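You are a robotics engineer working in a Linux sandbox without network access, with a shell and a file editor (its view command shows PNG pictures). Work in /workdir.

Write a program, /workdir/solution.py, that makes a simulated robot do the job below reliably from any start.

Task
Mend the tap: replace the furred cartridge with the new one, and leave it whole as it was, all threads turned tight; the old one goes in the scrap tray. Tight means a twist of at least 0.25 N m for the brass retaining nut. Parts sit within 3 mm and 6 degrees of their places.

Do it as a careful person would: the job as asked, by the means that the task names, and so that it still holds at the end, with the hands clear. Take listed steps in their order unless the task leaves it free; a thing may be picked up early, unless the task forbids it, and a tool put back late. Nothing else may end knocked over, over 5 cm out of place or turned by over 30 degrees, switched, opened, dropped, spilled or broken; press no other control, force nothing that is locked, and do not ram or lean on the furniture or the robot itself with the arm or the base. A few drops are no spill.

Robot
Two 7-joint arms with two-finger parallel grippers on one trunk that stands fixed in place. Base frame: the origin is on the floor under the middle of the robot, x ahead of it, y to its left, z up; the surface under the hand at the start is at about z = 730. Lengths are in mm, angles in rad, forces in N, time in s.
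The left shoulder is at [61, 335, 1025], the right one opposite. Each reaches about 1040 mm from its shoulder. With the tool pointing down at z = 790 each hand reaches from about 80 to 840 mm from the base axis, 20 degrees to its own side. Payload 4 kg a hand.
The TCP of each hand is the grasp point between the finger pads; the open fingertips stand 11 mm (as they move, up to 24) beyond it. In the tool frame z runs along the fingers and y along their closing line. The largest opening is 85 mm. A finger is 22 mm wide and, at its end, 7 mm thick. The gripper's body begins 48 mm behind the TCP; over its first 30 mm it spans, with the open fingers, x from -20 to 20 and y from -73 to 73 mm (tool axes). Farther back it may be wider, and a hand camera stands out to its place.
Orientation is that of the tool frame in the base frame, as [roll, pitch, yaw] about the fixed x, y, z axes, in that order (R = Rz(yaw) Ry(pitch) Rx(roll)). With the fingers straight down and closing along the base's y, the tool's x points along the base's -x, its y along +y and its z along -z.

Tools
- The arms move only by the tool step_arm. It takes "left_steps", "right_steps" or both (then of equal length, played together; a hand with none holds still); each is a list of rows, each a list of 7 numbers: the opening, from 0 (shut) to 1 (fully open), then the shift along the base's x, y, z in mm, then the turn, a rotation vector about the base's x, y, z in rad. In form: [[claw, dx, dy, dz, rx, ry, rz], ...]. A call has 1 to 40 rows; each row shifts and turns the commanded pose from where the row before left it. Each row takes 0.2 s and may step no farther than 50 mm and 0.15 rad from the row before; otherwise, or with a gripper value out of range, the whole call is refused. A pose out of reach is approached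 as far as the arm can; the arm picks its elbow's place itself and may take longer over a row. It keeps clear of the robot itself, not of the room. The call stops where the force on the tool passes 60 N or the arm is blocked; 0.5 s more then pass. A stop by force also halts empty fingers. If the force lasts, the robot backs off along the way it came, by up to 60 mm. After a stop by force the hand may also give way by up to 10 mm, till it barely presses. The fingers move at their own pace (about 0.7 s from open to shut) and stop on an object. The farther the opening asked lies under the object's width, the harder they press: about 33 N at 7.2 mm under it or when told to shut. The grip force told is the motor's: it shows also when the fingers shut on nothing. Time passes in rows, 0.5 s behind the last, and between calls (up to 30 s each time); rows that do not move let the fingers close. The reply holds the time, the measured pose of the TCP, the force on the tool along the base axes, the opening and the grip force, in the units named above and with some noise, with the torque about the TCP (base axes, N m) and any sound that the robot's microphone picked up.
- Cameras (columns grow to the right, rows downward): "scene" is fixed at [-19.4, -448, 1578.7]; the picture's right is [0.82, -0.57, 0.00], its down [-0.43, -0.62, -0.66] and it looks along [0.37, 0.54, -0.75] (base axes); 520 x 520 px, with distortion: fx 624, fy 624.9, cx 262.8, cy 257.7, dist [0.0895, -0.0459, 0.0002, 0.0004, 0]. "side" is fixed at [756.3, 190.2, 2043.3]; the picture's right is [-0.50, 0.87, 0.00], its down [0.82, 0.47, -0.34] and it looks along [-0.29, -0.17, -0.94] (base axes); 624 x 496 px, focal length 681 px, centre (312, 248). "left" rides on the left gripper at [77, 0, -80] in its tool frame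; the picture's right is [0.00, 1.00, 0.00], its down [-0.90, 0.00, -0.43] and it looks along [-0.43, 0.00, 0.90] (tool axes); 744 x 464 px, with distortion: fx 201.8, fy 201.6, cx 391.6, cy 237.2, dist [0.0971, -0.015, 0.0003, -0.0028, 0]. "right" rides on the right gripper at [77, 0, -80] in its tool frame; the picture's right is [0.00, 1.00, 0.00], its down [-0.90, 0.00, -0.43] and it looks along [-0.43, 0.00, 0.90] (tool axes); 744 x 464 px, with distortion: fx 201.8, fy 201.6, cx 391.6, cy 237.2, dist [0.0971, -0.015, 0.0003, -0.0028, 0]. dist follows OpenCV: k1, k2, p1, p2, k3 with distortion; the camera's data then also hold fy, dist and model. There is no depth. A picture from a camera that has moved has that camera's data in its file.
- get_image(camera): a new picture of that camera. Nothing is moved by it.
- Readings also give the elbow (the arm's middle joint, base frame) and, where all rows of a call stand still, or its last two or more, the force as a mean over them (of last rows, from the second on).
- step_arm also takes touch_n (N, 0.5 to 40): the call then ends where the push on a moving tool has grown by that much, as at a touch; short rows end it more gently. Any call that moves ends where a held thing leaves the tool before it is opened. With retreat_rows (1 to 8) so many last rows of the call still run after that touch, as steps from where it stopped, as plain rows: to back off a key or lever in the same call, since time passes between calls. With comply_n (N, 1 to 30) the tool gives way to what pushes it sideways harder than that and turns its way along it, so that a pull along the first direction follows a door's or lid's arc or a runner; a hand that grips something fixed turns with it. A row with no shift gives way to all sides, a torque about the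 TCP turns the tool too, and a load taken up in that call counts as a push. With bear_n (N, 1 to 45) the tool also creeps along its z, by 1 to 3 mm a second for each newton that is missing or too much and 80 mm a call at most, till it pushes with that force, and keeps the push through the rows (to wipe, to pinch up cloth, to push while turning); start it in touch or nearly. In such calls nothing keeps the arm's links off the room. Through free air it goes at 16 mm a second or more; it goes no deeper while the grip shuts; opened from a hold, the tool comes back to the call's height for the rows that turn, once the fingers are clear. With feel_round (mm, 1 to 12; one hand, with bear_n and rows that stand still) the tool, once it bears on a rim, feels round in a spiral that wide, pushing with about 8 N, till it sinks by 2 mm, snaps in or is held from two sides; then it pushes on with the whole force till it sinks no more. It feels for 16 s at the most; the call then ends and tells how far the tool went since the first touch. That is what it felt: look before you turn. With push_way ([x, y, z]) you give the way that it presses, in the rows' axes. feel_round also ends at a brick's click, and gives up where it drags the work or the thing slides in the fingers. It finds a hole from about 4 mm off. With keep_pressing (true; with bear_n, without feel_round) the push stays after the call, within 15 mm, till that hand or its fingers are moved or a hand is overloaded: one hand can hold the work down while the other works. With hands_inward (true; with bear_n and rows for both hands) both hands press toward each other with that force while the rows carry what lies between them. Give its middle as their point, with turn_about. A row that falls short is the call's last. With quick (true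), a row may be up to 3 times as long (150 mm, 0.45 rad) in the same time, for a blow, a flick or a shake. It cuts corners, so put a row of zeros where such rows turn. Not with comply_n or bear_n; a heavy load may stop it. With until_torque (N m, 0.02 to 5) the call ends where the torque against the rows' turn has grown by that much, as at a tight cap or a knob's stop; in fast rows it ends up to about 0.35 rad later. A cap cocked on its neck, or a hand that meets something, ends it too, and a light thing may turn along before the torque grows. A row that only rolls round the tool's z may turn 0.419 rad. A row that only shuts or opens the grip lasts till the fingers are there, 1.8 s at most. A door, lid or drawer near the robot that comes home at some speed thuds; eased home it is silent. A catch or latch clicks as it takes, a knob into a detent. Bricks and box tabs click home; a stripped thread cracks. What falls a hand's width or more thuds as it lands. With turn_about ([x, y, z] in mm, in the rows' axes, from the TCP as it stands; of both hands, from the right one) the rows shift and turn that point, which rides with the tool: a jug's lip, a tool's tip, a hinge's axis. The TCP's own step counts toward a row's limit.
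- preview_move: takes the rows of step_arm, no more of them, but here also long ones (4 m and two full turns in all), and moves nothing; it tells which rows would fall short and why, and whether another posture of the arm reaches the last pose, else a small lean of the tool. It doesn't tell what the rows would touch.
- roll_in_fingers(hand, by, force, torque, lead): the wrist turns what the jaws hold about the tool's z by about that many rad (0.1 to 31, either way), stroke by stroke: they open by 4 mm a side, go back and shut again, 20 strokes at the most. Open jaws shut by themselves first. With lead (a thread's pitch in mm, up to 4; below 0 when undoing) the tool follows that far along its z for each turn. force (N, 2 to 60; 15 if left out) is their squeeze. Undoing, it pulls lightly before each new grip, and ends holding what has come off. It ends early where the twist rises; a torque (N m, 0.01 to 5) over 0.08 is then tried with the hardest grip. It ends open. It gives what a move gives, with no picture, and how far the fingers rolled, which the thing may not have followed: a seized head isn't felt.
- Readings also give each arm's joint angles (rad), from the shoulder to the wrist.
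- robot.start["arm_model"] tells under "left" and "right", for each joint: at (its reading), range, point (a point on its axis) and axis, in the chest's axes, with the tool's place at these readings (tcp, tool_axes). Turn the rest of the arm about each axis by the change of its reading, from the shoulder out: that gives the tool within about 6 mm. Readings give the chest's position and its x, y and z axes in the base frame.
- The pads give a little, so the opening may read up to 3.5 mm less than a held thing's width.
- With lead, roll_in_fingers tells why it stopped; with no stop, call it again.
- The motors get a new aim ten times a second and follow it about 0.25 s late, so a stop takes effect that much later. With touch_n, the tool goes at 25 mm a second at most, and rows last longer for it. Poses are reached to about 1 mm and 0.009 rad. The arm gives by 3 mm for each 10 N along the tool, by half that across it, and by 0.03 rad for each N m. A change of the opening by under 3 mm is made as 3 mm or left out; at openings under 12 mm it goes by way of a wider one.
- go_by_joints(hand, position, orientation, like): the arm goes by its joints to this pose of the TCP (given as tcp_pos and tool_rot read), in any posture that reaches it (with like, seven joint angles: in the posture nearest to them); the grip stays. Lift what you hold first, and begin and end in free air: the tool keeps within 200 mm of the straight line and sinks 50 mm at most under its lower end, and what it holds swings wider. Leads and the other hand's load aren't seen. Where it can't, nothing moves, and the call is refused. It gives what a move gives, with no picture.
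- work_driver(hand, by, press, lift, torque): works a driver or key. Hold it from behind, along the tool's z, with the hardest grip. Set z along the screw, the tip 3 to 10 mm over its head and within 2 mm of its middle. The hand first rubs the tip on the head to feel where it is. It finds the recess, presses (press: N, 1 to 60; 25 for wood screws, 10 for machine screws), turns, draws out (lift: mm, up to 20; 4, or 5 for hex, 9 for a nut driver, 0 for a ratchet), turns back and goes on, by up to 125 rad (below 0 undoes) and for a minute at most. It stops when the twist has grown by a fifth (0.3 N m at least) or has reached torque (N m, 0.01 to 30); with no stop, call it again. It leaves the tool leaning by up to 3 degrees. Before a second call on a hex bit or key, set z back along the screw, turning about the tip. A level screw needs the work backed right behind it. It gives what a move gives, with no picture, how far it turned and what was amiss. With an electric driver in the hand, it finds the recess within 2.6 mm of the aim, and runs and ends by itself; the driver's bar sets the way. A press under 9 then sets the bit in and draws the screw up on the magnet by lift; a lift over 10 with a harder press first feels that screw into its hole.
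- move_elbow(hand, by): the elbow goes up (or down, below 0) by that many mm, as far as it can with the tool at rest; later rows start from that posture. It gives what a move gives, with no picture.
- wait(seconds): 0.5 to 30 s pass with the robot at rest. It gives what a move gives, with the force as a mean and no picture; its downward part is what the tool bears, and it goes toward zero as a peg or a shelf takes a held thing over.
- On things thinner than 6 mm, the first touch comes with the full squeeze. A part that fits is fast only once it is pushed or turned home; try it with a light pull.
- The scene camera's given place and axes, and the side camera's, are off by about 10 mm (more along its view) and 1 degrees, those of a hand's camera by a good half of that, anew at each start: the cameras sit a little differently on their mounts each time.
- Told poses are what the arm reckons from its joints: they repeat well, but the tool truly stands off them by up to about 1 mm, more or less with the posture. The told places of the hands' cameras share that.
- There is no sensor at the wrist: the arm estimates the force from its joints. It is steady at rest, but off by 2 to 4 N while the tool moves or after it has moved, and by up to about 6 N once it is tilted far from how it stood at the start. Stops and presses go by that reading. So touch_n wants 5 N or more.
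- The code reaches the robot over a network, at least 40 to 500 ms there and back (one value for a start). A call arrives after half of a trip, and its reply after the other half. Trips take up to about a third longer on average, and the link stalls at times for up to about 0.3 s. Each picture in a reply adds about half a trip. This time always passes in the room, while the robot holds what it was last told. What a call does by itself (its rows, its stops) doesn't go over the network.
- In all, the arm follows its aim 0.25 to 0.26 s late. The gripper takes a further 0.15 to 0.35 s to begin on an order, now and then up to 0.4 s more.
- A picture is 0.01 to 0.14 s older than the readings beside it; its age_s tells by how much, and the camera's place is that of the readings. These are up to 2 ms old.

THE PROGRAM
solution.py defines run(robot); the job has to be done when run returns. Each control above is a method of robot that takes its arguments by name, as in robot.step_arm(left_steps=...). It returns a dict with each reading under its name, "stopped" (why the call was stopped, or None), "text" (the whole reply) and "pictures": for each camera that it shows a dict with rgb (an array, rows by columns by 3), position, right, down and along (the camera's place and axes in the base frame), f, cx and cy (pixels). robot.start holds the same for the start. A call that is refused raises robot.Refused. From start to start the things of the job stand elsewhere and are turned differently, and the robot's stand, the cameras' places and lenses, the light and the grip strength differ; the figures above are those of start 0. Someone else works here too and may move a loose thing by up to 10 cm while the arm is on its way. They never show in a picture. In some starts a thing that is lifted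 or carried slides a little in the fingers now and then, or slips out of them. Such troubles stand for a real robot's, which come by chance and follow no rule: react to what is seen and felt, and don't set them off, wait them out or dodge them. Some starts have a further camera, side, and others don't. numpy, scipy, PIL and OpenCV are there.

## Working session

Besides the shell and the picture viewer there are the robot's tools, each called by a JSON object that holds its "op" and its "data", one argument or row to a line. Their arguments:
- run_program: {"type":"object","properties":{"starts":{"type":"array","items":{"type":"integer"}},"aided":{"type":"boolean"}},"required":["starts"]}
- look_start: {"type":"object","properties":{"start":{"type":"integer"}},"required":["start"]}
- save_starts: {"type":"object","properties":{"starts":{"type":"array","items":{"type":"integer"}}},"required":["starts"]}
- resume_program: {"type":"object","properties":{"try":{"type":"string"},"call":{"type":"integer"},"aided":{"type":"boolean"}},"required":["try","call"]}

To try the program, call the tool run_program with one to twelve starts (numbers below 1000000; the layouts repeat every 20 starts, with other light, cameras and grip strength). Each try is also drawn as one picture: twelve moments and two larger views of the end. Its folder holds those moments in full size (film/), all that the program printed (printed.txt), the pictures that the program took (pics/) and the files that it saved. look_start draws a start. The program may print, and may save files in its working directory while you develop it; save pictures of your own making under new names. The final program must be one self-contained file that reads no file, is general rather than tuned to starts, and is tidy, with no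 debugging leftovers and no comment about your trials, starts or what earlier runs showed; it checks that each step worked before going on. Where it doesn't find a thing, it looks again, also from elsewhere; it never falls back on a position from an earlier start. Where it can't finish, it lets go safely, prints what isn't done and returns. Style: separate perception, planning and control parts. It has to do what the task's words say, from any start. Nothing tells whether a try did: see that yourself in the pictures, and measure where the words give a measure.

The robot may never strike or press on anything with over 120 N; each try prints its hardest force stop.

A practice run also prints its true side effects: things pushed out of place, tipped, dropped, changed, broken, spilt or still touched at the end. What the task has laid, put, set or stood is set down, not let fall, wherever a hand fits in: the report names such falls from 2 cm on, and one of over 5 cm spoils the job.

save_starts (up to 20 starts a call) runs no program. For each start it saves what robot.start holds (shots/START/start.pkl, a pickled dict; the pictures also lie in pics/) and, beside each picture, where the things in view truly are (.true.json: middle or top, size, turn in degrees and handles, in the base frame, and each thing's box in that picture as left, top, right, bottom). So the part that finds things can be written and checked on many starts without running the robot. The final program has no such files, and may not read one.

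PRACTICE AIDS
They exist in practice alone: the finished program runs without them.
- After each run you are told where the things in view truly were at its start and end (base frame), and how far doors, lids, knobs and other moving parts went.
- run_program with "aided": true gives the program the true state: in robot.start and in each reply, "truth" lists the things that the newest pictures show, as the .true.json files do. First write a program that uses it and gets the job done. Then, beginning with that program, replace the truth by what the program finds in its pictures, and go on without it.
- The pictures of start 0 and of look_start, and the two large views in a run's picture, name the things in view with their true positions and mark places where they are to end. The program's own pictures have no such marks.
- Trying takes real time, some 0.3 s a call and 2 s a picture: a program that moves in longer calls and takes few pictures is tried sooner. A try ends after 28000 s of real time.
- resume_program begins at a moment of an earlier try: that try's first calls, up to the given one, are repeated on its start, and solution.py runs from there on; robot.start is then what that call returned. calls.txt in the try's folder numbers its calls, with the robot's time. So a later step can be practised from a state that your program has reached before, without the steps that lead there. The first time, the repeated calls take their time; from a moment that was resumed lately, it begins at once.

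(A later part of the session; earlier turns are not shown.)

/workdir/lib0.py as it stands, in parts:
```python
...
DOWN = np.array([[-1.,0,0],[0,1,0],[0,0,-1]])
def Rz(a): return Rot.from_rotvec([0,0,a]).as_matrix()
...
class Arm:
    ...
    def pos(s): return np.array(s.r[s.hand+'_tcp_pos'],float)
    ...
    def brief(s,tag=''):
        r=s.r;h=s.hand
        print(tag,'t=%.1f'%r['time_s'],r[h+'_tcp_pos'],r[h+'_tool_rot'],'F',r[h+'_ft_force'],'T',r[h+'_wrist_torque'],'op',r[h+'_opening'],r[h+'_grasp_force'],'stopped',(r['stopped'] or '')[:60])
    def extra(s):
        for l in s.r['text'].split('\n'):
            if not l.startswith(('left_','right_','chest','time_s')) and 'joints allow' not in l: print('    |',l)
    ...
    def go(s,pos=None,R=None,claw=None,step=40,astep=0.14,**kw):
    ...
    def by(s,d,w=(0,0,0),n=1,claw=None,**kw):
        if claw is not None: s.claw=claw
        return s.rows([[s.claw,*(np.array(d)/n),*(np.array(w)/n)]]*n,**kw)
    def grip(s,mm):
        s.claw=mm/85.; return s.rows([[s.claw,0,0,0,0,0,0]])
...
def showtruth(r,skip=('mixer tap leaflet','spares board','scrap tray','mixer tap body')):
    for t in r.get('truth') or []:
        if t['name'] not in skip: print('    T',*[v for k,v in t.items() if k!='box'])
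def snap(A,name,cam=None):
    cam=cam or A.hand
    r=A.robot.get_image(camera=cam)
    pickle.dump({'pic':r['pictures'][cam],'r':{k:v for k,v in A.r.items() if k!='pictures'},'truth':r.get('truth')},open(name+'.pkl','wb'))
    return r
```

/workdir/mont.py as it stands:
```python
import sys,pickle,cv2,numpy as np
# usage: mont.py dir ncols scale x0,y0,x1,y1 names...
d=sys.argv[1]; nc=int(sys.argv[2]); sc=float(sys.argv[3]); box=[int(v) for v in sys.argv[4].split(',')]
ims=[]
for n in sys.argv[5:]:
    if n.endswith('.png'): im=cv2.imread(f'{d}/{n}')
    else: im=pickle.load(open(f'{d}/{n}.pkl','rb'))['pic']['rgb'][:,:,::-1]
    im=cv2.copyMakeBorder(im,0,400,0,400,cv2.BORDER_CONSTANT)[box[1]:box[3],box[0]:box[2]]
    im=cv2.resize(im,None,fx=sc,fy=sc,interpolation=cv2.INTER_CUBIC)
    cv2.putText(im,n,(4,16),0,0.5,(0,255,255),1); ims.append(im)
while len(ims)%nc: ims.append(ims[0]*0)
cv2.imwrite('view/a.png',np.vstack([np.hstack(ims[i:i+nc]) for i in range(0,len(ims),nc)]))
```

{"op": "resume_program", "data": {
  "try": "005_start0",
  "call": 71,
  "aided": true
}}

```text
start 0: the program ran to its end; ended at 178 s after 21 calls; force stops 0; side effects: mt nut is still touched; picture: runs/007_start0/film.png
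truly, at the start (base frame, mm): new cartridge middle [309.0, 232.0, 747.0], turned 56.0 degrees; chrome dome cover middle [431.0, -20.0, 845.0], turned -90.0 degrees; chrome tap lever middle [400.0, -20.0, 881.0], turned -90.0 degrees; scrap tray top [407.0, -274.0, 734.0], turned -119.0 degrees; scrap tray middle [407.0, -274.0, 744.0], turned -119.0 degrees; mixer tap body middle [415.0, -20.0, 783.0], turned -90.0 degrees; spares board middle [427.0, 207.0, 734.0], turned -126.0 degrees; mixer tap leaflet middle [694.0, 91.0, 863.0], turned -95.0 degrees
truly, at the end (base frame, mm): new cartridge middle [309.0, 232.0, 747.0], turned 56.0 degrees; red limiter ring middle [241.0, -340.0, 734.0], turned -90.0 degrees; brass retaining nut middle [430.0, -21.0, 842.0], turned 75.0 degrees; chrome dome cover middle [193.0, -329.0, 752.0], turned -70.0 degrees; chrome tap lever middle [269.0, -139.0, 743.0], turned -90.0 degrees; furred cartridge middle [430.0, -21.0, 841.0], turned -90.0 degrees; scrap tray top [407.0, -274.0, 734.0], turned -119.0 degrees; mixer tap body middle [415.0, -21.0, 783.0], turned -90.0 degrees; spares board middle [427.0, 207.0, 734.0], turned -126.0 degrees; scrap tray middle [407.0, -274.0, 744.0], turned -119.0 degrees; mixer tap leaflet middle [694.0, 91.0, 863.0], turned -95.0 degrees
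.5] [-3.138, 0.001, -1.478] F [0.0, 1.6, 0.7] T [0.27, -0.37, -0.21] op 49.9 32.5 stopped 
    | right hand out of reach, approached as far as the arm can: row 3 (row 3: joint 6, 7 at its end (1 is at the shoulder); short by 0.0 mm and 0.087 rad)
     nut [431.0, -20.0, 842.0] 75.0 0 [830.0, 855.0]
turn t=170.8 [430.7, -20.4, 860.5] [-3.136, 0.001, -1.478] F [0.0, 1.5, 0.6] T [0.29, -0.42, -0.22] op 49.9 32.7 stopped 
    | right hand out of reach, approached as far as the arm can: row 1 (row 1: joint 6, 7 at its end (1 is at the shoulder); short by 0.0 mm and 0.105 rad)
     nut [431.0, -20.0, 842.0] 75.0 0 [830.0, 855.0]
turn t=171.5 [430.7, -20.4, 860.5] [-3.136, 0.001, -1.478] F [0.1, 1.7, 0.6] T [0.29, -0.4, -0.22] op 49.9 32.3 stopped 
    | right hand out of reach, approached as far as the arm can: row 1 (row 1: joint 6, 7 at its end (1 is at the shoulder); short by 0.0 mm and 0.105 rad)
     nut [431.0, -20.0, 842.0] 75.0 0 [830.0, 855.0]
turn t=172.3 [430.7, -20.4, 860.5] [-3.136, 0.001, -1.478] F [0.0, 1.7, 0.5] T [0.28, -0.41, -0.22] op 49.9 32.5 stopped 
    | right hand out of reach, approached as far as the arm can: row 1 (row 1: joint 6, 7 at its end (1 is at the shoulder); short by 0.0 mm and 0.105 rad)
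     nut [431.0, -20.0, 842.0] 75.0 0 [830.0, 855.0]
turn t=173.0 [430.7, -20.4, 860.5] [-3.136, 0.001, -1.478] F [-0.1, 1.4, 0.5] T [0.3, -0.42, -0.24] op 49.9 32.2 stopped 
    | right hand out of reach, approached as far as the arm can: row 1 (row 1: joint 6, 7 at its end (1 is at the shoulder); short by 0.0 mm and 0.105 rad)
     nut [431.0, -20.0, 842.0] 75.0 0 [830.0, 855.0]
pull t=174.1 [430.7, -20.5, 860.5] [-3.136, 0.003, -1.478] F [0.3, 2.1, -1.4] T [0.32, -0.46, -0.22] op 49.9 32.6 stopped 
     nut [431.0, -20.0, 842.0] 75.0 0 [830.0, 855.0]
pull t=175.1 [430.7, -20.5, 860.5] [-3.136, 0.003, -1.478] F [1.1, 2.6, -4.9] T [0.33, -0.47, -0.24] op 49.9 32.3 stopped 
     nut [431.0, -20.0, 842.0] 75.0 0 [830.0, 855.0]
pull t=176.0 [430.7, -20.5, 860.7] [-3.14, 0.003, -1.478] F [2.0, 3.2, -8.6] T [0.34, -0.43, -0.19] op 49.9 32.5 stopped 
     nut [431.0, -20.0, 842.0] 75.0 0 [830.0, 855.0]
pull t=177.0 [430.5, -20.8, 860.5] [3.14, 0.002, -1.478] F [1.9, 2.7, -12.3] T [0.31, -0.33, -0.12] op 49.9 32.7 stopped 
     nut [431.0, -21.0, 842.0] 75.0 0 [830.0, 855.0]
pull t=177.9 [430.1, -21.3, 860.8] [3.136, 0.0, -1.478] F [-1.3, 0.1, -19.0] T [0.26, -0.31, -0.24] op 49.9 32.7 stopped 
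     nut [430.0, -21.0, 842.0] 75.0 0 [830.0, 855.0]
```

```bash
cd /workdir && cat runs/007_start0/printed.txt | cut -c1-200
```

```text
 t=160.9 [430.5, -19.7, 860.3] [-3.138, 0.0, 3.138] F [-0.1, 2.0, 1.4] T [-0.08, -0.08, 0.06] op 70.6 0.1 stopped 
right joints allow a turn about the tool's z of: [6.283, -1.571]
 t=162.8 [430.7, -19.8, 860.2] [-3.138, 0.002, 3.14] F [1.8, 4.0, 1.1] T [-0.27, -0.14, 0.15] op 49.9 32.8 stopped 
     nut [431.0, -20.0, 842.0] -21.0 0 [829.0, 854.0]
turn t=163.9 [430.7, -19.8, 860.2] [-3.138, 0.0, -2.845] F [2.2, 4.2, 1.0] T [-0.24, -0.33, 0.05] op 49.9 32.6 stopped 
     nut [431.0, -20.0, 842.0] -4.0 0 [829.0, 854.0]
turn t=165.1 [430.7, -19.9, 860.3] [-3.138, 0.0, -2.541] F [1.6, 2.2, 0.5] T [0.22, -0.19, -0.15] op 49.9 32.4 stopped 
     nut [431.0, -20.0, 842.0] 14.0 0 [829.0, 854.0]
turn t=166.2 [430.7, -19.9, 860.4] [-3.136, 0.002, -2.245] F [2.2, 3.1, 0.5] T [0.05, -0.06, 0.02] op 49.9 32.4 stopped 
     nut [431.0, -20.0, 842.0] 31.0 0 [829.0, 854.0]
turn t=167.4 [430.6, -19.9, 860.4] [-3.137, 0.002, -1.944] F [1.0, 3.5, 0.9] T [-0.09, -0.42, -0.17] op 49.9 33.0 stopped 
     nut [431.0, -20.0, 842.0] 48.0 0 [829.0, 854.0]
turn t=168.5 [430.6, -20.1, 860.5] [-3.137, 0.0, -1.641] F [2.3, 3.7, -0.3] T [-0.23, -0.19, -0.14] op 49.9 32.7 stopped 
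     nut [431.0, -20.0, 842.0] 65.0 0 [830.0, 855.0]
turn t=170.0 [430.7, -20.4, 860.5] [-3.138, 0.001, -1.478] F [0.0, 1.6, 0.7] T [0.27, -0.37, -0.21] op 49.9 32.5 stopped 
    | right hand out of reach, approached as far as the arm can: row 3 (row 3: joint 6, 7 at its end (1 is at the shoulder); short by 0.0 mm and 0.087 rad)
     nut [431.0, -20.0, 842.0] 75.0 0 [830.0, 855.0]
turn t=170.8 [430.7, -20.4, 860.5] [-3.136, 0.001, -1.478] F [0.0, 1.5, 0.6] T [0.29, -0.42, -0.22] op 49.9 32.7 stopped 
    | right hand out of reach, approached as far as the arm can: row 1 (row 1: joint 6, 7 at its end (1 is at the shoulder); short by 0.0 mm and 0.105 rad)
     nut [431.0, -20.0, 842.0] 75.0 0 [830.0, 855.0]
turn t=171.5 [430.7, -20.4, 860.5] [-3.136, 0.001, -1.478] F [0.1, 1.7, 0.6] T [0.29, -0.4, -0.22] op 49.9 32.3 stopped 
    | right hand out of reach, approached as far as the arm can: row 1 (row 1: joint 6, 7 at its end (1 is at the shoulder); short by 0.0 mm and 0.105 rad)
     nut [431.0, -20.0, 842.0] 75.0 0 [830.0, 855.0]
turn t=172.3 [430.7, -20.4, 860.5] [-3.136, 0.001, -1.478] F [0.0, 1.7, 0.5] T [0.28, -0.41, -0.22] op 49.9 32.5 stopped 
    | right hand out of reach, approached as far as the arm can: row 1 (row 1: joint 6, 7 at its end (1 is at the shoulder); short by 0.0 mm and 0.105 rad)
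     nut [431.0, -20.0, 842.0] 75.0 0 [830.0, 855.0]
turn t=173.0 [430.7, -20.4, 860.5] [-3.136, 0.001, -1.478] F [-0.1, 1.4, 0.5] T [0.3, -0.42, -0.24] op 49.9 32.2 stopped 
    | right hand out of reach, approached as far as the arm can: row 1 (row 1: joint 6, 7 at its end (1 is at the shoulder); short by 0.0 mm and 0.105 rad)
     nut [431.0, -20.0, 842.0] 75.0 0 [830.0, 855.0]
pull t=174.1 [430.7, -20.5, 860.5] [-3.136, 0.003, -1.478] F [0.3, 2.1, -1.4] T [0.32, -0.46, -0.22] op 49.9 32.6 stopped 
     nut [431.0, -20.0, 842.0] 75.0 0 [830.0, 855.0]
pull t=175.1 [430.7, -20.5, 860.5] [-3.136, 0.003, -1.478] F [1.1, 2.6, -4.9] T [0.33, -0.47, -0.24] op 49.9 32.3 stopped 
     nut [431.0, -20.0, 842.0] 75.0 0 [830.0, 855.0]
pull t=176.0 [430.7, -20.5, 860.7] [-3.14, 0.003, -1.478] F [2.0, 3.2, -8.6] T [0.34, -0.43, -0.19] op 49.9 32.5 stopped 
     nut [431.0, -20.0, 842.0] 75.0 0 [830.0, 855.0]
pull t=177.0 [430.5, -20.8, 860.5] [3.14, 0.002, -1.478] F [1.9, 2.7, -12.3] T [0.31, -0.33, -0.12] op 49.9 32.7 stopped 
     nut [431.0, -21.0, 842.0] 75.0 0 [830.0, 855.0]
pull t=177.9 [430.1, -21.3, 860.8] [3.136, 0.0, -1.478] F [-1.3, 0.1, -19.0] T [0.26, -0.31, -0.24] op 49.9 32.7 stopped 
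     nut [430.0, -21.0, 842.0] 75.0 0 [830.0, 855.0]
```

```bash
cd /workdir && cat > solution.py <<'EOF'
import sys; sys.path.insert(0,'/workdir')
from lib0 import *
def nut(r):
    for t in r.get('truth') or []:
        if 'nut' in t['name']: print('     nut',t['centre'],t['yaw'],t['tilt'],t['foot_top_z'])
def run(robot):
    L=Arm(robot,'left'); A=Arm(robot,'right'); A.claw=70/85
    ax=np.array([431,-20.])
    A.go([*ax,858],Rz(-1.2)@DOWN); A.brief(); nut(A.r)
    A.grip(0); A.brief(); nut(A.r)
    for k in range(4):
        A.by([0,0,0.0],[0,0,0.06],n=3); A.brief('turn'); A.extra(); nut(A.r)
    snap(A,'r0'); snap(L,'o0')
    for k in range(5):
        A.by([0,0,2],n=2); A.brief('pull'); A.extra(); nut(A.r)
    snap(A,'r1'); snap(L,'o1')
EOF
```

```text
(no output)
```

{"op": "resume_program", "data": {
  "try": "006_start0",
  "call": 72,
  "aided": true
}}

```text
start 0: the program ran to its end; ended at 237 s after 15 calls; force stops 0; side effects: mt nut is still touched; picture: runs/008_start0/film.png
truly, at the start (base frame, mm): new cartridge middle [309.0, 232.0, 747.0], turned 56.0 degrees; chrome dome cover middle [431.0, -20.0, 845.0], turned -90.0 degrees; chrome tap lever middle [400.0, -20.0, 881.0], turned -90.0 degrees; scrap tray top [407.0, -274.0, 734.0], turned -119.0 degrees; scrap tray middle [407.0, -274.0, 744.0], turned -119.0 degrees; mixer tap body middle [415.0, -20.0, 783.0], turned -90.0 degrees; spares board middle [427.0, 207.0, 734.0], turned -126.0 degrees; mixer tap leaflet middle [694.0, 91.0, 863.0], turned -95.0 degrees
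truly, at the end (base frame, mm): new cartridge middle [309.0, 232.0, 747.0], turned 56.0 degrees; red limiter ring middle [241.0, -340.0, 734.0], turned -90.0 degrees; brass retaining nut middle [431.0, -20.0, 852.0], turned -18.0 degrees; chrome dome cover middle [193.0, -329.0, 752.0], turned -70.0 degrees; chrome tap lever middle [269.0, -139.0, 743.0], turned -90.0 degrees; furred cartridge middle [431.0, -20.0, 841.0], turned -90.0 degrees; scrap tray top [407.0, -274.0, 734.0], turned -119.0 degrees; mixer tap body middle [415.0, -20.0, 783.0], turned -90.0 degrees; spares board middle [427.0, 207.0, 734.0], turned -126.0 degrees; mixer tap leaflet middle [694.0, 91.0, 863.0], turned -95.0 degrees; scrap tray middle [407.0, -274.0, 744.0], turned -119.0 degrees
 t=225.8 [431.1, -20.5, 858.5] [-3.142, -0.005, 1.941] F [0.8, 2.9, -0.7] T [-0.4, -0.08, 0.0] op 71.0 0.1 stopped 
     nut [431.0, -20.0, 843.0] -18.0 0 [830.0, 855.0]
 t=227.7 [431.1, -20.5, 858.6] [3.14, -0.005, 1.941] F [0.9, 3.1, -0.9] T [-0.45, -0.06, -0.02] op 49.5 32.7 stopped 
     nut [431.0, -20.0, 843.0] -18.0 0 [830.0, 855.0]
turn t=228.8 [431.3, -21.0, 858.6] [3.141, -0.005, 1.981] F [1.2, 2.9, 0.1] T [-0.34, 0.02, -0.49] op 49.9 32.8 stopped 
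     nut [431.0, -20.0, 843.0] -18.0 0 [830.0, 855.0]
turn t=230.0 [431.0, -20.3, 858.6] [3.14, 0.0, 2.047] F [0.9, 3.2, 0.2] T [-0.16, 0.01, -0.46] op 49.9 32.6 stopped 
     nut [431.0, -20.0, 843.0] -18.0 0 [830.0, 855.0]
turn t=231.1 [431.1, -20.3, 858.6] [3.14, 0.0, 2.11] F [0.4, 2.5, 0.7] T [-0.14, -0.35, -0.34] op 49.9 32.6 stopped 
     nut [431.0, -20.0, 843.0] -18.0 0 [830.0, 855.0]
turn t=232.3 [431.1, -20.1, 858.6] [3.141, 0.0, 2.175] F [0.2, 3.0, -0.5] T [-0.32, -0.21, -0.31] op 49.5 32.3 stopped 
     nut [431.0, -20.0, 843.0] -18.0 0 [830.0, 855.0]
pull t=233.4 [431.0, -20.2, 858.7] [-3.142, 0.0, 2.178] F [0.5, 2.9, -2.2] T [-0.27, -0.15, -0.1] op 49.5 31.3 stopped 
     nut [431.0, -20.0, 843.0] -18.0 0 [831.0, 856.0]
pull t=234.3 [431.0, -19.9, 861.5] [-3.141, 0.0, 2.182] F [0.4, 3.2, -1.5] T [-0.45, -0.06, -0.1] op 49.5 31.9 stopped 
     nut [431.0, -20.0, 846.0] -18.0 0 [834.0, 859.0]
pull t=235.3 [430.9, -20.2, 863.9] [3.14, 0.0, 2.182] F [0.9, 1.8, -1.2] T [-0.14, 0.0, -0.09] op 49.5 31.8 stopped 
     nut [431.0, -20.0, 849.0] -18.0 0 [836.0, 861.0]
pull t=236.2 [430.7, -20.2, 865.8] [3.14, 0.0, 2.182] F [1.1, 2.6, -1.2] T [-0.29, 0.07, -0.08] op 49.5 31.2 stopped 
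     nut [431.0, -20.0, 850.0] -18.0 0 [838.0, 863.0]
pull t=237.2 [431.0, -20.0, 867.7] [-3.141, 0.0, 2.182] F [0.6, 1.6, -1.2] T [-0.24, 0.03, -0.12] op 49.5 31.9 stopped 
     nut [431.0, -20.0, 852.0] -18.0 0 [840.0, 865.0]
```

```bash
cd /workdir && tail -3 runs/008_start0/calls.txt && cat > solution.py <<'EOF'
import sys; sys.path.insert(0,'/workdir')
from lib0 import *
SK=('mixer tap leaflet','spares board','scrap tray','mixer tap body','new cartridge','red limiter ring','chrome dome cover','chrome tap lever')
def run(robot):
    L=Arm(robot,'left'); A=Arm(robot,'right'); A.claw=0
    ax=np.array([431,-20.])
    for k in range(3):
        A.by([0,0,6],n=2); A.brief('pull'); A.extra(); showtruth(A.r,SK)
    A.by([0,0,50],n=4); A.brief(); snap(A,'r1'); snap(L,'o1')
    A.go([430,-160,950],DOWN);A.brief()
    A.go([430,-160,765]); A.brief(); A.extra()
    A.by([0,0,-15],n=5,touch_n=6); A.brief('touch')
    A.grip(70); A.brief(); A.by([0,0,60],n=3); showtruth(snap(A,'r2'),SK)
    A.go([430,-160,950]);A.go([*ax,950],claw=1); 
    A.go([*ax,870],step=20); A.brief(); showtruth(snap(A,'r3'),SK);showtruth(snap(L,'o3'),SK)
EOF
```

```text
85 237.2 s step_arm
86 237.2 s get_image
87 237.3 s get_image
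```

{"op": "resume_program", "data": {
  "try": "008_start0",
  "call": 85,
  "aided": true
}}

```text
start 0: the program ran to its end; ended at 253 s after 17 calls; force stops 0; side effects: none; picture: runs/009_start0/film.png
truly, at the start (base frame, mm): new cartridge middle [309.0, 232.0, 747.0], turned 56.0 degrees; chrome dome cover middle [431.0, -20.0, 845.0], turned -90.0 degrees; chrome tap lever middle [400.0, -20.0, 881.0], turned -90.0 degrees; scrap tray top [407.0, -274.0, 734.0], turned -119.0 degrees; scrap tray middle [407.0, -274.0, 744.0], turned -119.0 degrees; mixer tap body middle [415.0, -20.0, 783.0], turned -90.0 degrees; spares board middle [427.0, 207.0, 734.0], turned -126.0 degrees; mixer tap leaflet middle [694.0, 91.0, 863.0], turned -95.0 degrees
truly, at the end (base frame, mm): new cartridge middle [309.0, 232.0, 747.0], turned 56.0 degrees; black pressure ring middle [431.0, -20.0, 843.0], turned -90.0 degrees; red limiter ring middle [241.0, -340.0, 734.0], turned -90.0 degrees; brass retaining nut middle [429.0, -161.0, 742.0], turned 36.0 degrees; chrome dome cover middle [193.0, -329.0, 752.0], turned -70.0 degrees; chrome tap lever middle [269.0, -139.0, 743.0], turned -90.0 degrees; furred cartridge middle [431.0, -20.0, 841.0], turned -90.0 degrees; scrap tray top [407.0, -275.0, 734.0], turned -119.0 degrees; mixer tap body middle [415.0, -20.0, 783.0], turned -90.0 degrees; spares board middle [427.0, 207.0, 734.0], turned -126.0 degrees; mixer tap leaflet middle [694.0, 91.0, 863.0], turned -95.0 degrees; scrap tray middle [407.0, -275.0, 744.0], turned -119.0 degrees
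pull t=238.1 [431.0, -20.1, 873.5] [3.142, 0.0, 2.182] F [-0.4, 0.1, -0.4] T [0.02, 0.03, 0.02] op 49.5 31.4 stopped 
    T brass retaining nut [431.0, -20.0, 858.0] [50.0, 50.0, 25.0] -18.0 0 [846.0, 871.0]
    T furred cartridge [431.0, -20.0, 841.0] [35.0, 35.0, 79.0] -90.0 0 [802.0, 881.0]
pull t=239.1 [430.9, -20.3, 880.2] [3.14, 0.0, 2.182] F [-1.6, 0.8, -0.7] T [0.16, -0.35, 0.04] op 49.5 30.9 stopped 
    T brass retaining nut [431.0, -20.0, 865.0] [50.0, 50.0, 25.0] -18.0 0 [852.0, 877.0]
    T furred cartridge [431.0, -20.0, 841.0] [35.0, 35.0, 79.0] -90.0 0 [802.0, 881.0]
pull t=240.0 [430.8, -20.1, 886.6] [3.14, 0.0, 2.182] F [-1.4, -0.3, -1.5] T [0.27, -0.38, 0.02] op 49.5 31.9 stopped 
    T brass retaining nut [431.0, -20.0, 871.0] [50.0, 50.0, 25.0] -18.0 0 [859.0, 884.0]
    T furred cartridge [431.0, -20.0, 841.0] [35.0, 35.0, 79.0] -90.0 0 [802.0, 881.0]
 t=241.4 [430.4, -20.0, 936.5] [3.14, 0.0, 2.182] F [-0.8, 0.5, 0.3] T [0.26, -0.42, -0.13] op 49.5 31.5 stopped 
 t=243.6 [430.3, -159.6, 949.6] [-3.138, -0.001, 3.138] F [2.0, 1.1, 0.1] T [0.03, 0.13, -0.05] op 49.5 31.8 stopped 
 t=245.1 [429.8, -160.1, 764.9] [-3.14, -0.001, 3.138] F [-1.7, 1.1, -0.2] T [0.05, -0.36, 0.03] op 49.5 31.8 stopped 
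touch t=246.7 [430.1, -160.1, 757.8] [-3.14, -0.001, 3.138] F [-2.0, 0.3, 1.6] T [0.1, -0.24, -0.18] op 49.5 31.3 stopped stopped in row 5 (right hand): the force on the tool changed
 t=247.8 [429.6, -160.7, 757.6] [-3.14, -0.001, 3.138] F [-1.8, 0.9, 1.7] T [0.07, -0.28, -0.11] op 69.8 0.0 stopped 
    T black pressure ring [431.0, -20.0, 843.0] [35.0, 33.0, 8.0] -90.0 0 [839.0, 847.0]
    T brass retaining nut [429.0, -161.0, 742.0] [50.0, 50.0, 25.0] 36.0 0 [730.0, 755.0]
    T furred cartridge [431.0, -20.0, 841.0] [35.0, 35.0, 79.0] -90.0 0 [802.0, 881.0]
 t=253.1 [430.4, -20.1, 870.4] [-3.14, -0.002, 3.138] F [1.2, 0.5, -0.3] T [0.1, -0.05, 0.13] op 85.0 0.0 stopped 
    T black pressure ring [431.0, -20.0, 843.0] [35.0, 33.0, 8.0] -90.0 0 [839.0, 847.0]
    T brass retaining nut [429.0, -161.0, 742.0] [50.0, 50.0, 25.0] 36.0 0 [730.0, 755.0]
    T furred cartridge [431.0, -20.0, 841.0] [35.0, 35.0, 79.0] -90.0 0 [802.0, 881.0]
    T black pressure ring [431.0, -20.0, 843.0] [35.0, 33.0, 8.0] -90.0 0 [839.0, 847.0]
    T brass retaining nut [429.0, -161.0, 742.0] [50.0, 50.0, 25.0] 36.0 0 [730.0, 755.0]
    T furred cartridge [431.0, -20.0, 841.0] [35.0, 35.0, 79.0] -90.0 0 [802.0, 881.0]
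```

```bash
cd /workdir; tail -4 runs/009_start0/calls.txt; head -8 runs/009_start0/printed.txt; python3 mont.py runs/009_start0 5 1.9 290,150,500,380 r1 o1 r2 r3 o3
```

```text
99 251.7 s step_arm
100 253.1 s step_arm
101 253.1 s get_image
102 253.2 s get_image
pull t=238.1 [431.0, -20.1, 873.5] [3.142, 0.0, 2.182] F [-0.4, 0.1, -0.4] T [0.02, 0.03, 0.02] op 49.5 31.4 stopped 
    T brass retaining nut [431.0, -20.0, 858.0] [50.0, 50.0, 25.0] -18.0 0 [846.0, 871.0]
    T furred cartridge [431.0, -20.0, 841.0] [35.0, 35.0, 79.0] -90.0 0 [802.0, 881.0]
pull t=239.1 [430.9, -20.3, 880.2] [3.14, 0.0, 2.182] F [-1.6, 0.8, -0.7] T [0.16, -0.35, 0.04] op 49.5 30.9 stopped 
    T brass retaining nut [431.0, -20.0, 865.0] [50.0, 50.0, 25.0] -18.0 0 [852.0, 877.0]
    T furred cartridge [431.0, -20.0, 841.0] [35.0, 35.0, 79.0] -90.0 0 [802.0, 881.0]
pull t=240.0 [430.8, -20.1, 886.6] [3.14, 0.0, 2.182] F [-1.4, -0.3, -1.5] T [0.27, -0.38, 0.02] op 49.5 31.9 stopped 
    T brass retaining nut [431.0, -20.0, 871.0] [50.0, 50.0, 25.0] -18.0 0 [859.0, 884.0]
```

View /workdir/view/a.png

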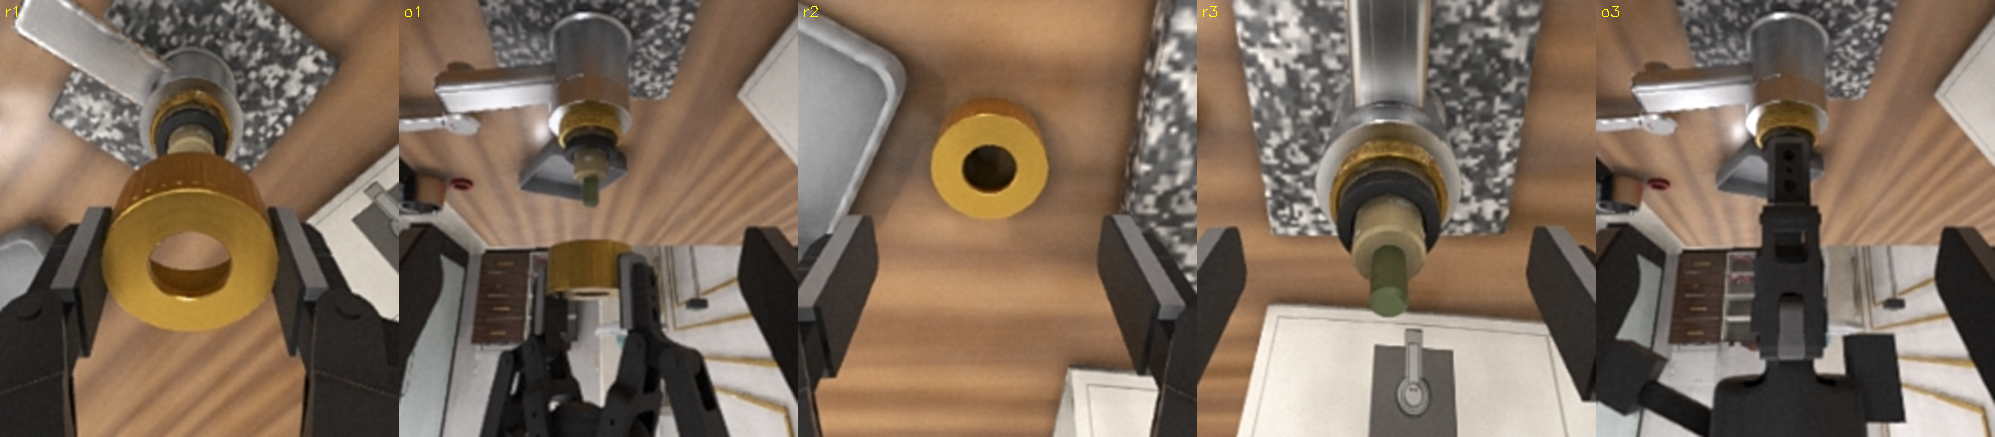

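```bash
cd /workdir && cat > solution.py <<'EOF'
import sys; sys.path.insert(0,'/workdir')
from lib0 import *
SK=('mixer tap leaflet','spares board','scrap tray','mixer tap body','new cartridge','red limiter ring','chrome dome cover','chrome tap lever','brass retaining nut')
def run(robot):
    L=Arm(robot,'left'); A=Arm(robot,'right'); A.claw=1
    ax=np.array([431,-20.])
    A.go([*ax,870],claw=55/85);A.go([*ax,863.5]); A.brief()
    A.grip(0); A.brief(); snap(A,'r0')
    for k in range(2):
        A.by([0,0,4],n=2); A.brief('pull'); A.extra()
    A.by([0,0,60],n=4); A.brief(); showtruth(snap(A,'r1'),SK)
    A.go([545,-160,950],DOWN)
    A.go([545,-160,762]); A.brief(); A.extra()
    A.by([0,0,-15],n=5,touch_n=6); A.brief('touch')
    A.grip(55); A.by([0,0,60],n=3); showtruth(snap(A,'r2'),SK)
    A.go([545,-160,950]);A.go([*ax,950],claw=50/85); 
    A.go([*ax,866],step=20); A.brief(); snap(A,'r3'); snap(L,'o3')
    A.grip(0); A.brief(); snap(A,'r4')
    for k in range(4):
        A.by([0,0,3],n=2); A.brief('pull'); A.extra()
    A.by([0,0,60],n=4); A.brief(); showtruth(snap(A,'r5'),SK); snap(L,'o5')
    A.by([60,0,0],n=3); snap(A,'r6'); snap(L,'o6')
EOF
```

```text
(no output)
```

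{"op": "resume_program", "data": {
  "try": "009_start0",
  "call": 100,
  "aided": true
}}

```text
start 0: the program ran to its end; ended at 281 s after 31 calls; force stops 0; side effects: mt furred is still touched; picture: runs/010_start0/film.png
truly, at the start (base frame, mm): new cartridge middle [309.0, 232.0, 747.0], turned 56.0 degrees; chrome dome cover middle [431.0, -20.0, 845.0], turned -90.0 degrees; chrome tap lever middle [400.0, -20.0, 881.0], turned -90.0 degrees; scrap tray top [407.0, -274.0, 734.0], turned -119.0 degrees; scrap tray middle [407.0, -274.0, 744.0], turned -119.0 degrees; mixer tap body middle [415.0, -20.0, 783.0], turned -90.0 degrees; spares board middle [427.0, 207.0, 734.0], turned -126.0 degrees; mixer tap leaflet middle [694.0, 91.0, 863.0], turned -95.0 degrees
truly, at the end (base frame, mm): new cartridge middle [309.0, 232.0, 747.0], turned 56.0 degrees; black pressure ring middle [545.0, -159.0, 734.0], turned -89.0 degrees; red limiter ring middle [241.0, -340.0, 734.0], turned -90.0 degrees; brass retaining nut middle [429.0, -161.0, 742.0], turned 36.0 degrees; chrome dome cover middle [193.0, -329.0, 752.0], turned -70.0 degrees; chrome tap lever middle [269.0, -139.0, 743.0], turned -90.0 degrees; furred cartridge middle [491.0, -20.0, 913.0], turned -90.0 degrees; scrap tray top [407.0, -275.0, 734.0], turned -119.0 degrees; mixer tap body middle [415.0, -20.0, 783.0], turned -90.0 degrees; spares board middle [427.0, 207.0, 734.0], turned -126.0 degrees; mixer tap leaflet middle [694.0, 91.0, 863.0], turned -95.0 degrees; scrap tray middle [407.0, -275.0, 744.0], turned -119.0 degrees
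 t=255.2 [430.7, -20.2, 863.1] [-3.14, -0.002, 3.138] F [0.4, 1.4, 1.6] T [0.1, -0.11, -0.2] op 55.4 0.2 stopped 
 t=256.5 [430.7, -20.1, 863.1] [-3.14, -0.002, 3.138] F [0.6, 1.2, 1.7] T [0.11, -0.1, -0.2] op 34.7 33.4 stopped 
pull t=257.6 [430.5, -20.1, 867.8] [-3.14, -0.002, 3.138] F [-0.4, 1.6, 0.4] T [-0.24, -0.37, -0.2] op 34.7 33.3 stopped 
pull t=258.5 [430.4, -19.8, 871.5] [-3.14, -0.002, 3.138] F [-0.6, 1.1, 0.0] T [0.07, -0.37, -0.04] op 34.7 33.2 stopped 
 t=259.9 [430.7, -20.1, 931.5] [-3.14, -0.003, 3.138] F [1.6, 1.0, 0.8] T [-0.05, -0.1, -0.12] op 34.7 32.7 stopped 
    T black pressure ring [431.0, -20.0, 911.0] [35.0, 33.0, 8.0] -90.0 0 [907.0, 915.0]
    T furred cartridge [431.0, -20.0, 841.0] [35.0, 35.0, 79.0] -90.0 0 [802.0, 881.0]
 t=263.0 [545.1, -159.4, 761.9] [3.142, 0.002, -3.137] F [0.5, 1.2, 0.2] T [-0.07, -0.22, -0.06] op 34.7 32.9 stopped 
touch t=264.7 [544.6, -159.3, 754.0] [3.142, 0.002, -3.139] F [-1.0, 0.4, 1.0] T [0.14, -0.48, 0.14] op 34.7 32.4 stopped stopped in row 5 (right hand): the force on the tool changed
    T black pressure ring [545.0, -159.0, 734.0] [35.0, 33.0, 8.0] -89.0 0 [730.0, 738.0]
    T furred cartridge [431.0, -20.0, 841.0] [35.0, 35.0, 79.0] -90.0 0 [802.0, 881.0]
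 t=273.0 [430.7, -19.5, 867.0] [3.142, 0.002, -3.138] F [0.4, -0.3, 0.4] T [0.19, -0.34, -0.07] op 49.9 0.1 stopped 
 t=274.5 [430.7, -19.4, 867.1] [3.142, 0.002, -3.138] F [0.3, 0.0, 0.6] T [0.22, -0.38, -0.04] op 21.8 32.7 stopped 
pull t=275.5 [430.4, -19.7, 869.5] [3.142, 0.002, -3.138] F [-0.1, -0.4, -1.0] T [0.2, -0.35, -0.21] op 21.8 32.5 stopped 
pull t=276.5 [430.7, -19.4, 872.2] [3.142, 0.002, -3.138] F [-0.5, 0.4, -0.7] T [0.07, -0.43, -0.17] op 21.8 33.1 stopped 
pull t=277.4 [431.2, -19.5, 876.0] [3.142, 0.002, -3.138] F [-0.8, 0.4, -0.8] T [0.2, -0.52, -0.09] op 21.8 32.6 stopped 
pull t=278.4 [431.1, -19.6, 878.6] [3.142, 0.002, -3.138] F [-0.6, -0.3, -2.2] T [0.06, -0.52, -0.17] op 21.8 32.9 stopped 
 t=279.9 [431.3, -19.7, 939.1] [3.142, 0.002, -3.138] F [0.8, 0.0, -0.4] T [0.07, -0.14, -0.14] op 21.8 32.4 stopped 
    T black pressure ring [545.0, -159.0, 734.0] [35.0, 33.0, 8.0] -89.0 0 [730.0, 738.0]
    T furred cartridge [432.0, -20.0, 913.0] [35.0, 35.0, 79.0] -90.0 0 [874.0, 953.0]
```

```bash
cd /workdir; tail -4 runs/010_start0/calls.txt; python3 mont.py runs/010_start0 5 1.9 290,130,500,380 r0 r1 r2 r3 o3 r4 r5 o5 r6 o6
```

```text
128 280.0 s get_image
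129 281.2 s step_arm
130 281.2 s get_image
131 281.3 s get_image
```

View /workdir/view/a.png

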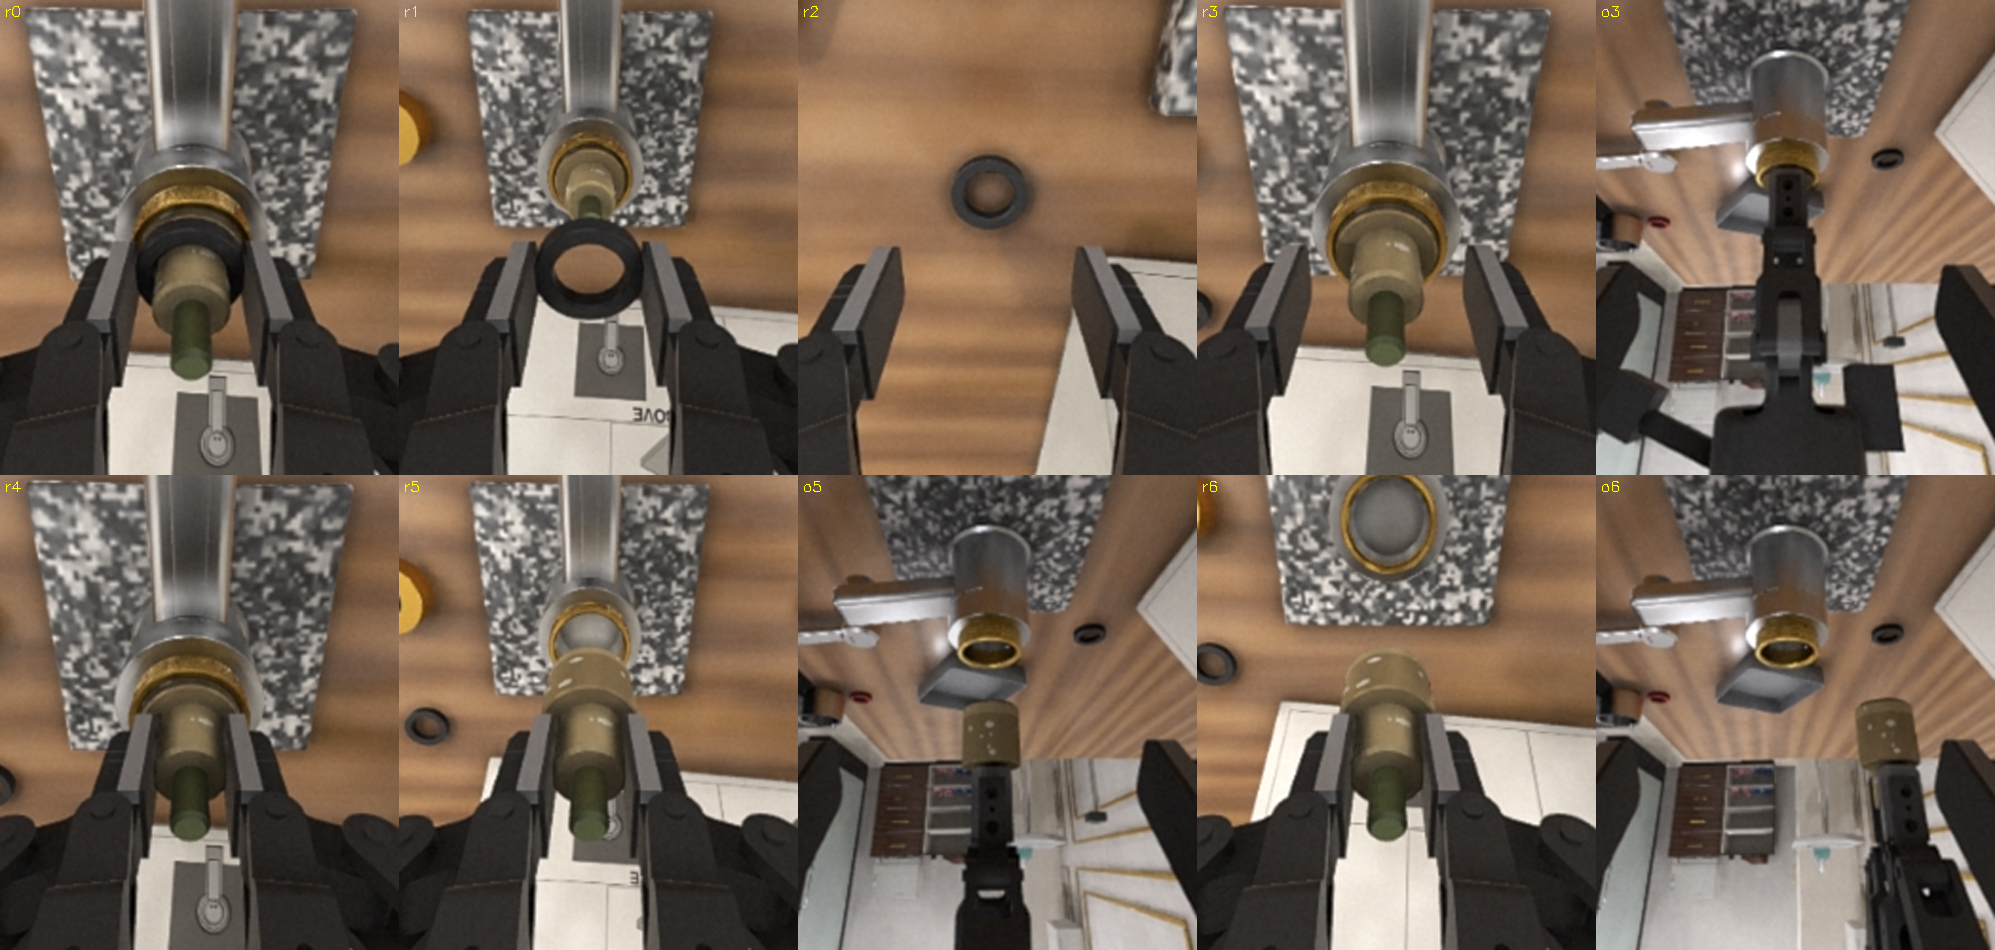

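```bash
cd /workdir && cat > solution.py <<'EOF'
import sys; sys.path.insert(0,'/workdir')
from lib0 import *
SK=('mixer tap leaflet','spares board','scrap tray','mixer tap body','new cartridge','red limiter ring','chrome dome cover','chrome tap lever','brass retaining nut')
def one(r,key):
    for t in r.get('truth') or []:
        if key in t['name']: print('     ',key,t['centre'],t['yaw'],t['tilt'],t['foot_top_z'])
def run(robot):
    L=Arm(robot,'left'); A=Arm(robot,'right'); A.claw=0
    ax=np.array([430.7,-19.6])
    for off in [(1,0),(2,0),(3,0),(0,2),(0,-3),(0,0)]:
        A.go([*(ax+off),906]); 
        A.by([0,0,-45],n=15,touch_n=8); A.brief(str(off)); one(A.r,'furred')
        if off!=(0,0):A.by([0,0,906-A.pos[2]],n=3)
    A.grip(55); A.by([0,0,70],n=3); one(A.r,'furred')
    A.go([545,-159.3,950]);A.go([545,-159.3,754.5]); A.grip(0); A.brief(); A.go([545,-159.3,920]); A.go([*ax,920])
    for off in [(1,0),(2,0),(3,0),(0,2),(0,-3),(0,0)]:
        A.go([*(ax+off),890]); 
        A.by([0,0,-33],n=11,touch_n=8); A.brief(str(off)); one(A.r,'black')
        if off!=(0,0):A.by([0,0,890-A.pos[2]],n=3)
    A.grip(70); A.by([0,0,70],n=3); one(A.r,'black')
    A.go([429.5,-160.7,950]);A.go([429.5,-160.7,757.7]); A.grip(0); A.brief(); A.go([429.5,-160.7,920]); A.go([*ax,920])
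    for off in [(1,0),(2,0),(3,0),(0,2),(0,-3),(0,0)]:
        A.go([*(ax+off),880]); 
        A.by([0,0,-30],n=10,touch_n=8); A.brief(str(off)); A.extra(); one(A.r,'nut')
        if off!=(0,0):A.by([0,0,880-A.pos[2]],n=3); A.brief('   up')
EOF
```

```text
(no output)
```

{"op": "resume_program", "data": {
  "try": "010_start0",
  "call": 129,
  "aided": true
}}

```text
start 0: the program ran to its end; ended at 382 s after 65 calls; force stops 0; side effects: mt nut is still touched; picture: runs/011_start0/film.png
truly, at the start (base frame, mm): new cartridge middle [309.0, 232.0, 747.0], turned 56.0 degrees; chrome dome cover middle [431.0, -20.0, 845.0], turned -90.0 degrees; chrome tap lever middle [400.0, -20.0, 881.0], turned -90.0 degrees; scrap tray top [407.0, -274.0, 734.0], turned -119.0 degrees; scrap tray middle [407.0, -274.0, 744.0], turned -119.0 degrees; mixer tap body middle [415.0, -20.0, 783.0], turned -90.0 degrees; spares board middle [427.0, 207.0, 734.0], turned -126.0 degrees; mixer tap leaflet middle [694.0, 91.0, 863.0], turned -95.0 degrees
truly, at the end (base frame, mm): new cartridge middle [309.0, 232.0, 747.0], turned 56.0 degrees; black pressure ring middle [430.0, -24.0, 843.0], turned -85.0 degrees; red limiter ring middle [241.0, -340.0, 734.0], turned -90.0 degrees; brass retaining nut middle [431.0, -19.0, 855.0], turned 35.0 degrees; chrome dome cover middle [193.0, -329.0, 752.0], turned -70.0 degrees; chrome tap lever middle [269.0, -139.0, 743.0], turned -90.0 degrees; furred cartridge middle [430.0, -24.0, 841.0], turned -89.0 degrees; scrap tray top [407.0, -275.0, 734.0], turned -119.0 degrees; mixer tap body middle [414.0, -24.0, 783.0], turned -90.0 degrees; spares board middle [427.0, 207.0, 734.0], turned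 -126.0 degrees; mixer tap leaflet middle [694.0, 91.0, 863.0], turned -95.0 degrees; scrap tray middle [407.0, -275.0, 744.0], turned -119.0 degrees
-19.7, 859.7] [-3.138, 0.0, -3.136] F [-2.2, 0.8, 0.5] T [-0.67, -0.36, 0.06] op 49.1 32.1 stopped stopped in row 9 (right hand): the force on the tool changed
    | stopped in row 9 (right hand): the force on the tool changed by as much as was asked; the commanded pose now lies on the row's line, as far along as the tool got
      nut [431.0, -20.0, 845.0] 35.0 0 [833.0, 858.0]
   up t=366.3 [432.6, -18.9, 881.5] [-3.141, 0.004, -3.136] F [-0.1, -0.8, -0.7] T [0.07, -0.24, -0.15] op 49.1 32.5 stopped 
(3, 0) t=369.2 [432.7, -19.9, 861.5] [-3.141, 0.004, -3.136] F [0.0, 1.4, 1.7] T [-0.08, -0.04, -0.11] op 49.1 31.9 stopped stopped in row 8 (right hand): the force on the tool changed
    | stopped in row 8 (right hand): the force on the tool changed by as much as was asked; the commanded pose now lies on the row's line, as far along as the tool got
      nut [433.0, -20.0, 847.0] 35.0 1 [834.0, 860.0]
   up t=370.4 [433.8, -19.8, 880.8] [-3.141, 0.004, -3.138] F [0.1, 0.1, 0.2] T [0.1, 0.02, -0.19] op 49.1 32.5 stopped 
(0, 2) t=373.5 [430.7, -19.8, 859.9] [-3.135, 0.005, -3.14] F [-0.6, -1.4, -0.9] T [0.08, -0.38, -0.21] op 49.1 32.7 stopped stopped in row 9 (right hand): the force on the tool changed
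    | stopped in row 9 (right hand): the force on the tool changed by as much as was asked; the commanded pose now lies on the row's line, as far along as the tool got
      nut [431.0, -20.0, 845.0] 35.0 0 [833.0, 858.0]
   up t=374.6 [430.2, -17.0, 880.6] [3.14, -0.002, -3.138] F [0.5, -0.6, -1.9] T [0.17, -0.15, -0.09] op 49.1 32.2 stopped 
(0, -3) t=377.8 [430.9, -20.2, 857.2] [3.14, 0.0, -3.136] F [-0.6, 3.8, 0.8] T [-0.29, -0.19, 0.19] op 49.1 32.3 stopped stopped in row 9 (right hand): the force on the tool changed
    | stopped in row 9 (right hand): the force on the tool changed by as much as was asked; the commanded pose now lies on the row's line, as far along as the tool got
      nut [431.0, -20.0, 843.0] 35.0 0 [830.0, 855.0]
   up t=379.1 [431.1, -23.0, 880.0] [3.14, -0.002, -3.138] F [2.1, 1.8, -0.1] T [-0.09, 0.18, -0.22] op 49.1 32.1 stopped 
(0, 0) t=381.8 [430.3, -19.4, 868.9] [3.14, -0.002, -3.138] F [0.6, 0.0, 1.8] T [0.09, -0.18, -0.21] op 49.1 31.8 stopped stopped in row 7 (right hand): the force on the tool changed
    | stopped in row 7 (right hand): the force on the tool changed by as much as was asked; the commanded pose now lies on the row's line, as far along as the tool got
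      nut [431.0, -19.0, 855.0] 35.0 0 [842.0, 867.0]
```

```bash
cd /workdir; tail -2 runs/011_start0/calls.txt; cut -c1-150 runs/011_start0/printed.txt | head -30
```

```text
193 379.9 s step_arm
194 381.8 s step_arm
(1, 0) t=285.9 [431.6, -19.7, 867.0] [-3.141, 0.002, -3.138] F [1.2, 1.0, 1.0] T [-0.04, 0.02, -0.04] op 21.8 33.3 stopped stopped in row 15 (right ha
      furred [432.0, -20.0, 842.0] -90.0 0 [802.0, 881.0]
(2, 0) t=291.4 [431.8, -19.6, 867.1] [-3.141, 0.001, -3.136] F [-2.8, 0.6, 0.2] T [0.17, -0.38, 0.02] op 21.8 32.6 stopped stopped in row 15 (right ha
      furred [432.0, -20.0, 842.0] -90.0 1 [802.0, 881.0]
(3, 0) t=297.0 [432.0, -19.1, 866.9] [-3.14, -0.002, -3.138] F [-3.1, -0.1, 2.9] T [-0.1, -0.12, -0.05] op 21.8 32.7 stopped stopped in row 15 (right 
      furred [432.0, -19.0, 842.0] -90.0 1 [802.0, 882.0]
(0, 2) t=302.6 [430.5, -18.6, 867.1] [-3.136, 0.007, -3.138] F [1.2, -0.8, 0.8] T [0.08, -0.19, 0.15] op 21.8 33.0 stopped stopped in row 15 (right ha
      furred [431.0, -19.0, 842.0] -90.0 1 [802.0, 881.0]
(0, -3) t=308.1 [430.6, -20.7, 867.1] [3.133, 0.003, -3.137] F [1.7, 5.0, 1.5] T [-0.16, 0.04, 0.02] op 21.8 33.0 stopped stopped in row 15 (right han
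      furred [431.0, -21.0, 842.0] -90.0 1 [802.0, 881.0]
(0, 0) t=313.8 [430.6, -18.9, 866.8] [3.138, 0.003, -3.137] F [0.2, 1.3, 1.3] T [-0.13, -0.22, 0.1] op 21.8 33.1 stopped stopped in row 15 (right hand
      furred [431.0, -19.0, 842.0] -90.0 0 [802.0, 881.0]
      furred [431.0, -19.0, 841.0] -90.0 0 [802.0, 881.0]
 t=321.1 [544.3, -159.2, 755.1] [-3.14, 0.002, -3.136] F [0.9, -0.1, 1.6] T [0.19, 0.03, -0.2] op 34.7 32.8 stopped 
(1, 0) t=327.9 [431.5, -19.5, 863.7] [-3.14, 0.0, -3.136] F [-0.2, 0.2, 1.2] T [0.26, -0.07, 0.1] op 34.7 32.5 stopped stopped in row 11 (right hand):
      black [432.0, -20.0, 843.0] -90.0 0 [839.0, 847.0]
(2, 0) t=331.8 [432.2, -18.9, 878.6] [-3.14, 0.0, -3.136] F [0.0, 1.1, -0.2] T [0.08, -0.07, -0.12] op 34.7 32.8 stopped stopped in row 7 (right hand)
      black [433.0, -19.0, 858.0] -90.0 11 [851.0, 865.0]
(3, 0) t=335.5 [433.6, -18.9, 881.1] [3.142, 0.0, -3.136] F [-0.4, 0.9, 0.5] T [0.04, -0.27, 0.08] op 34.7 32.8 stopped stopped in row 6 (right hand):
      black [434.0, -19.0, 861.0] -89.0 29 [849.0, 873.0]
(0, 2) t=338.9 [431.3, -17.0, 884.0] [-3.14, 0.002, -3.136] F [1.3, 0.6, 0.9] T [-0.05, -0.06, -0.08] op 34.7 32.8 stopped stopped in row 5 (right han
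      black [432.0, -17.0, 864.0] -89.0 29 [853.0, 876.0]
(0, -3) t=342.7 [431.4, -21.5, 881.9] [3.138, 0.007, -3.136] F [1.9, 2.6, 0.8] T [-0.07, 0.04, 0.16] op 34.7 32.7 stopped stopped in row 6 (right hand
      black [432.0, -21.0, 862.0] -89.0 29 [850.0, 873.0]
(0, 0) t=346.4 [431.6, -19.0, 881.4] [3.138, 0.005, -3.136] F [1.2, 0.1, 0.9] T [-0.14, -0.1, 0.07] op 34.7 32.8 stopped stopped in row 6 (right hand)
      black [432.0, -19.0, 861.0] -89.0 29 [850.0, 873.0]
      black [434.0, -20.0, 861.0] -89.0 28 [850.0, 872.0]
 t=353.9 [429.4, -160.4, 757.2] [-3.141, 0.004, -3.137] F [0.1, 1.2, 0.6] T [-0.05, -0.24, -0.14] op 49.1 32.3 stopped 
(1, 0) t=360.1 [430.9, -19.6, 857.5] [-3.141, 0.002, -3.137] F [-0.5, 1.3, 1.9] T [-0.1, -0.1, 0.11] op 49.1 32.1 stopped stopped in row 10 (right han
    | stopped in row 10 (right hand): the force on the tool changed by as much as was asked; the commanded pose now lies on the row's line, as far alo
```

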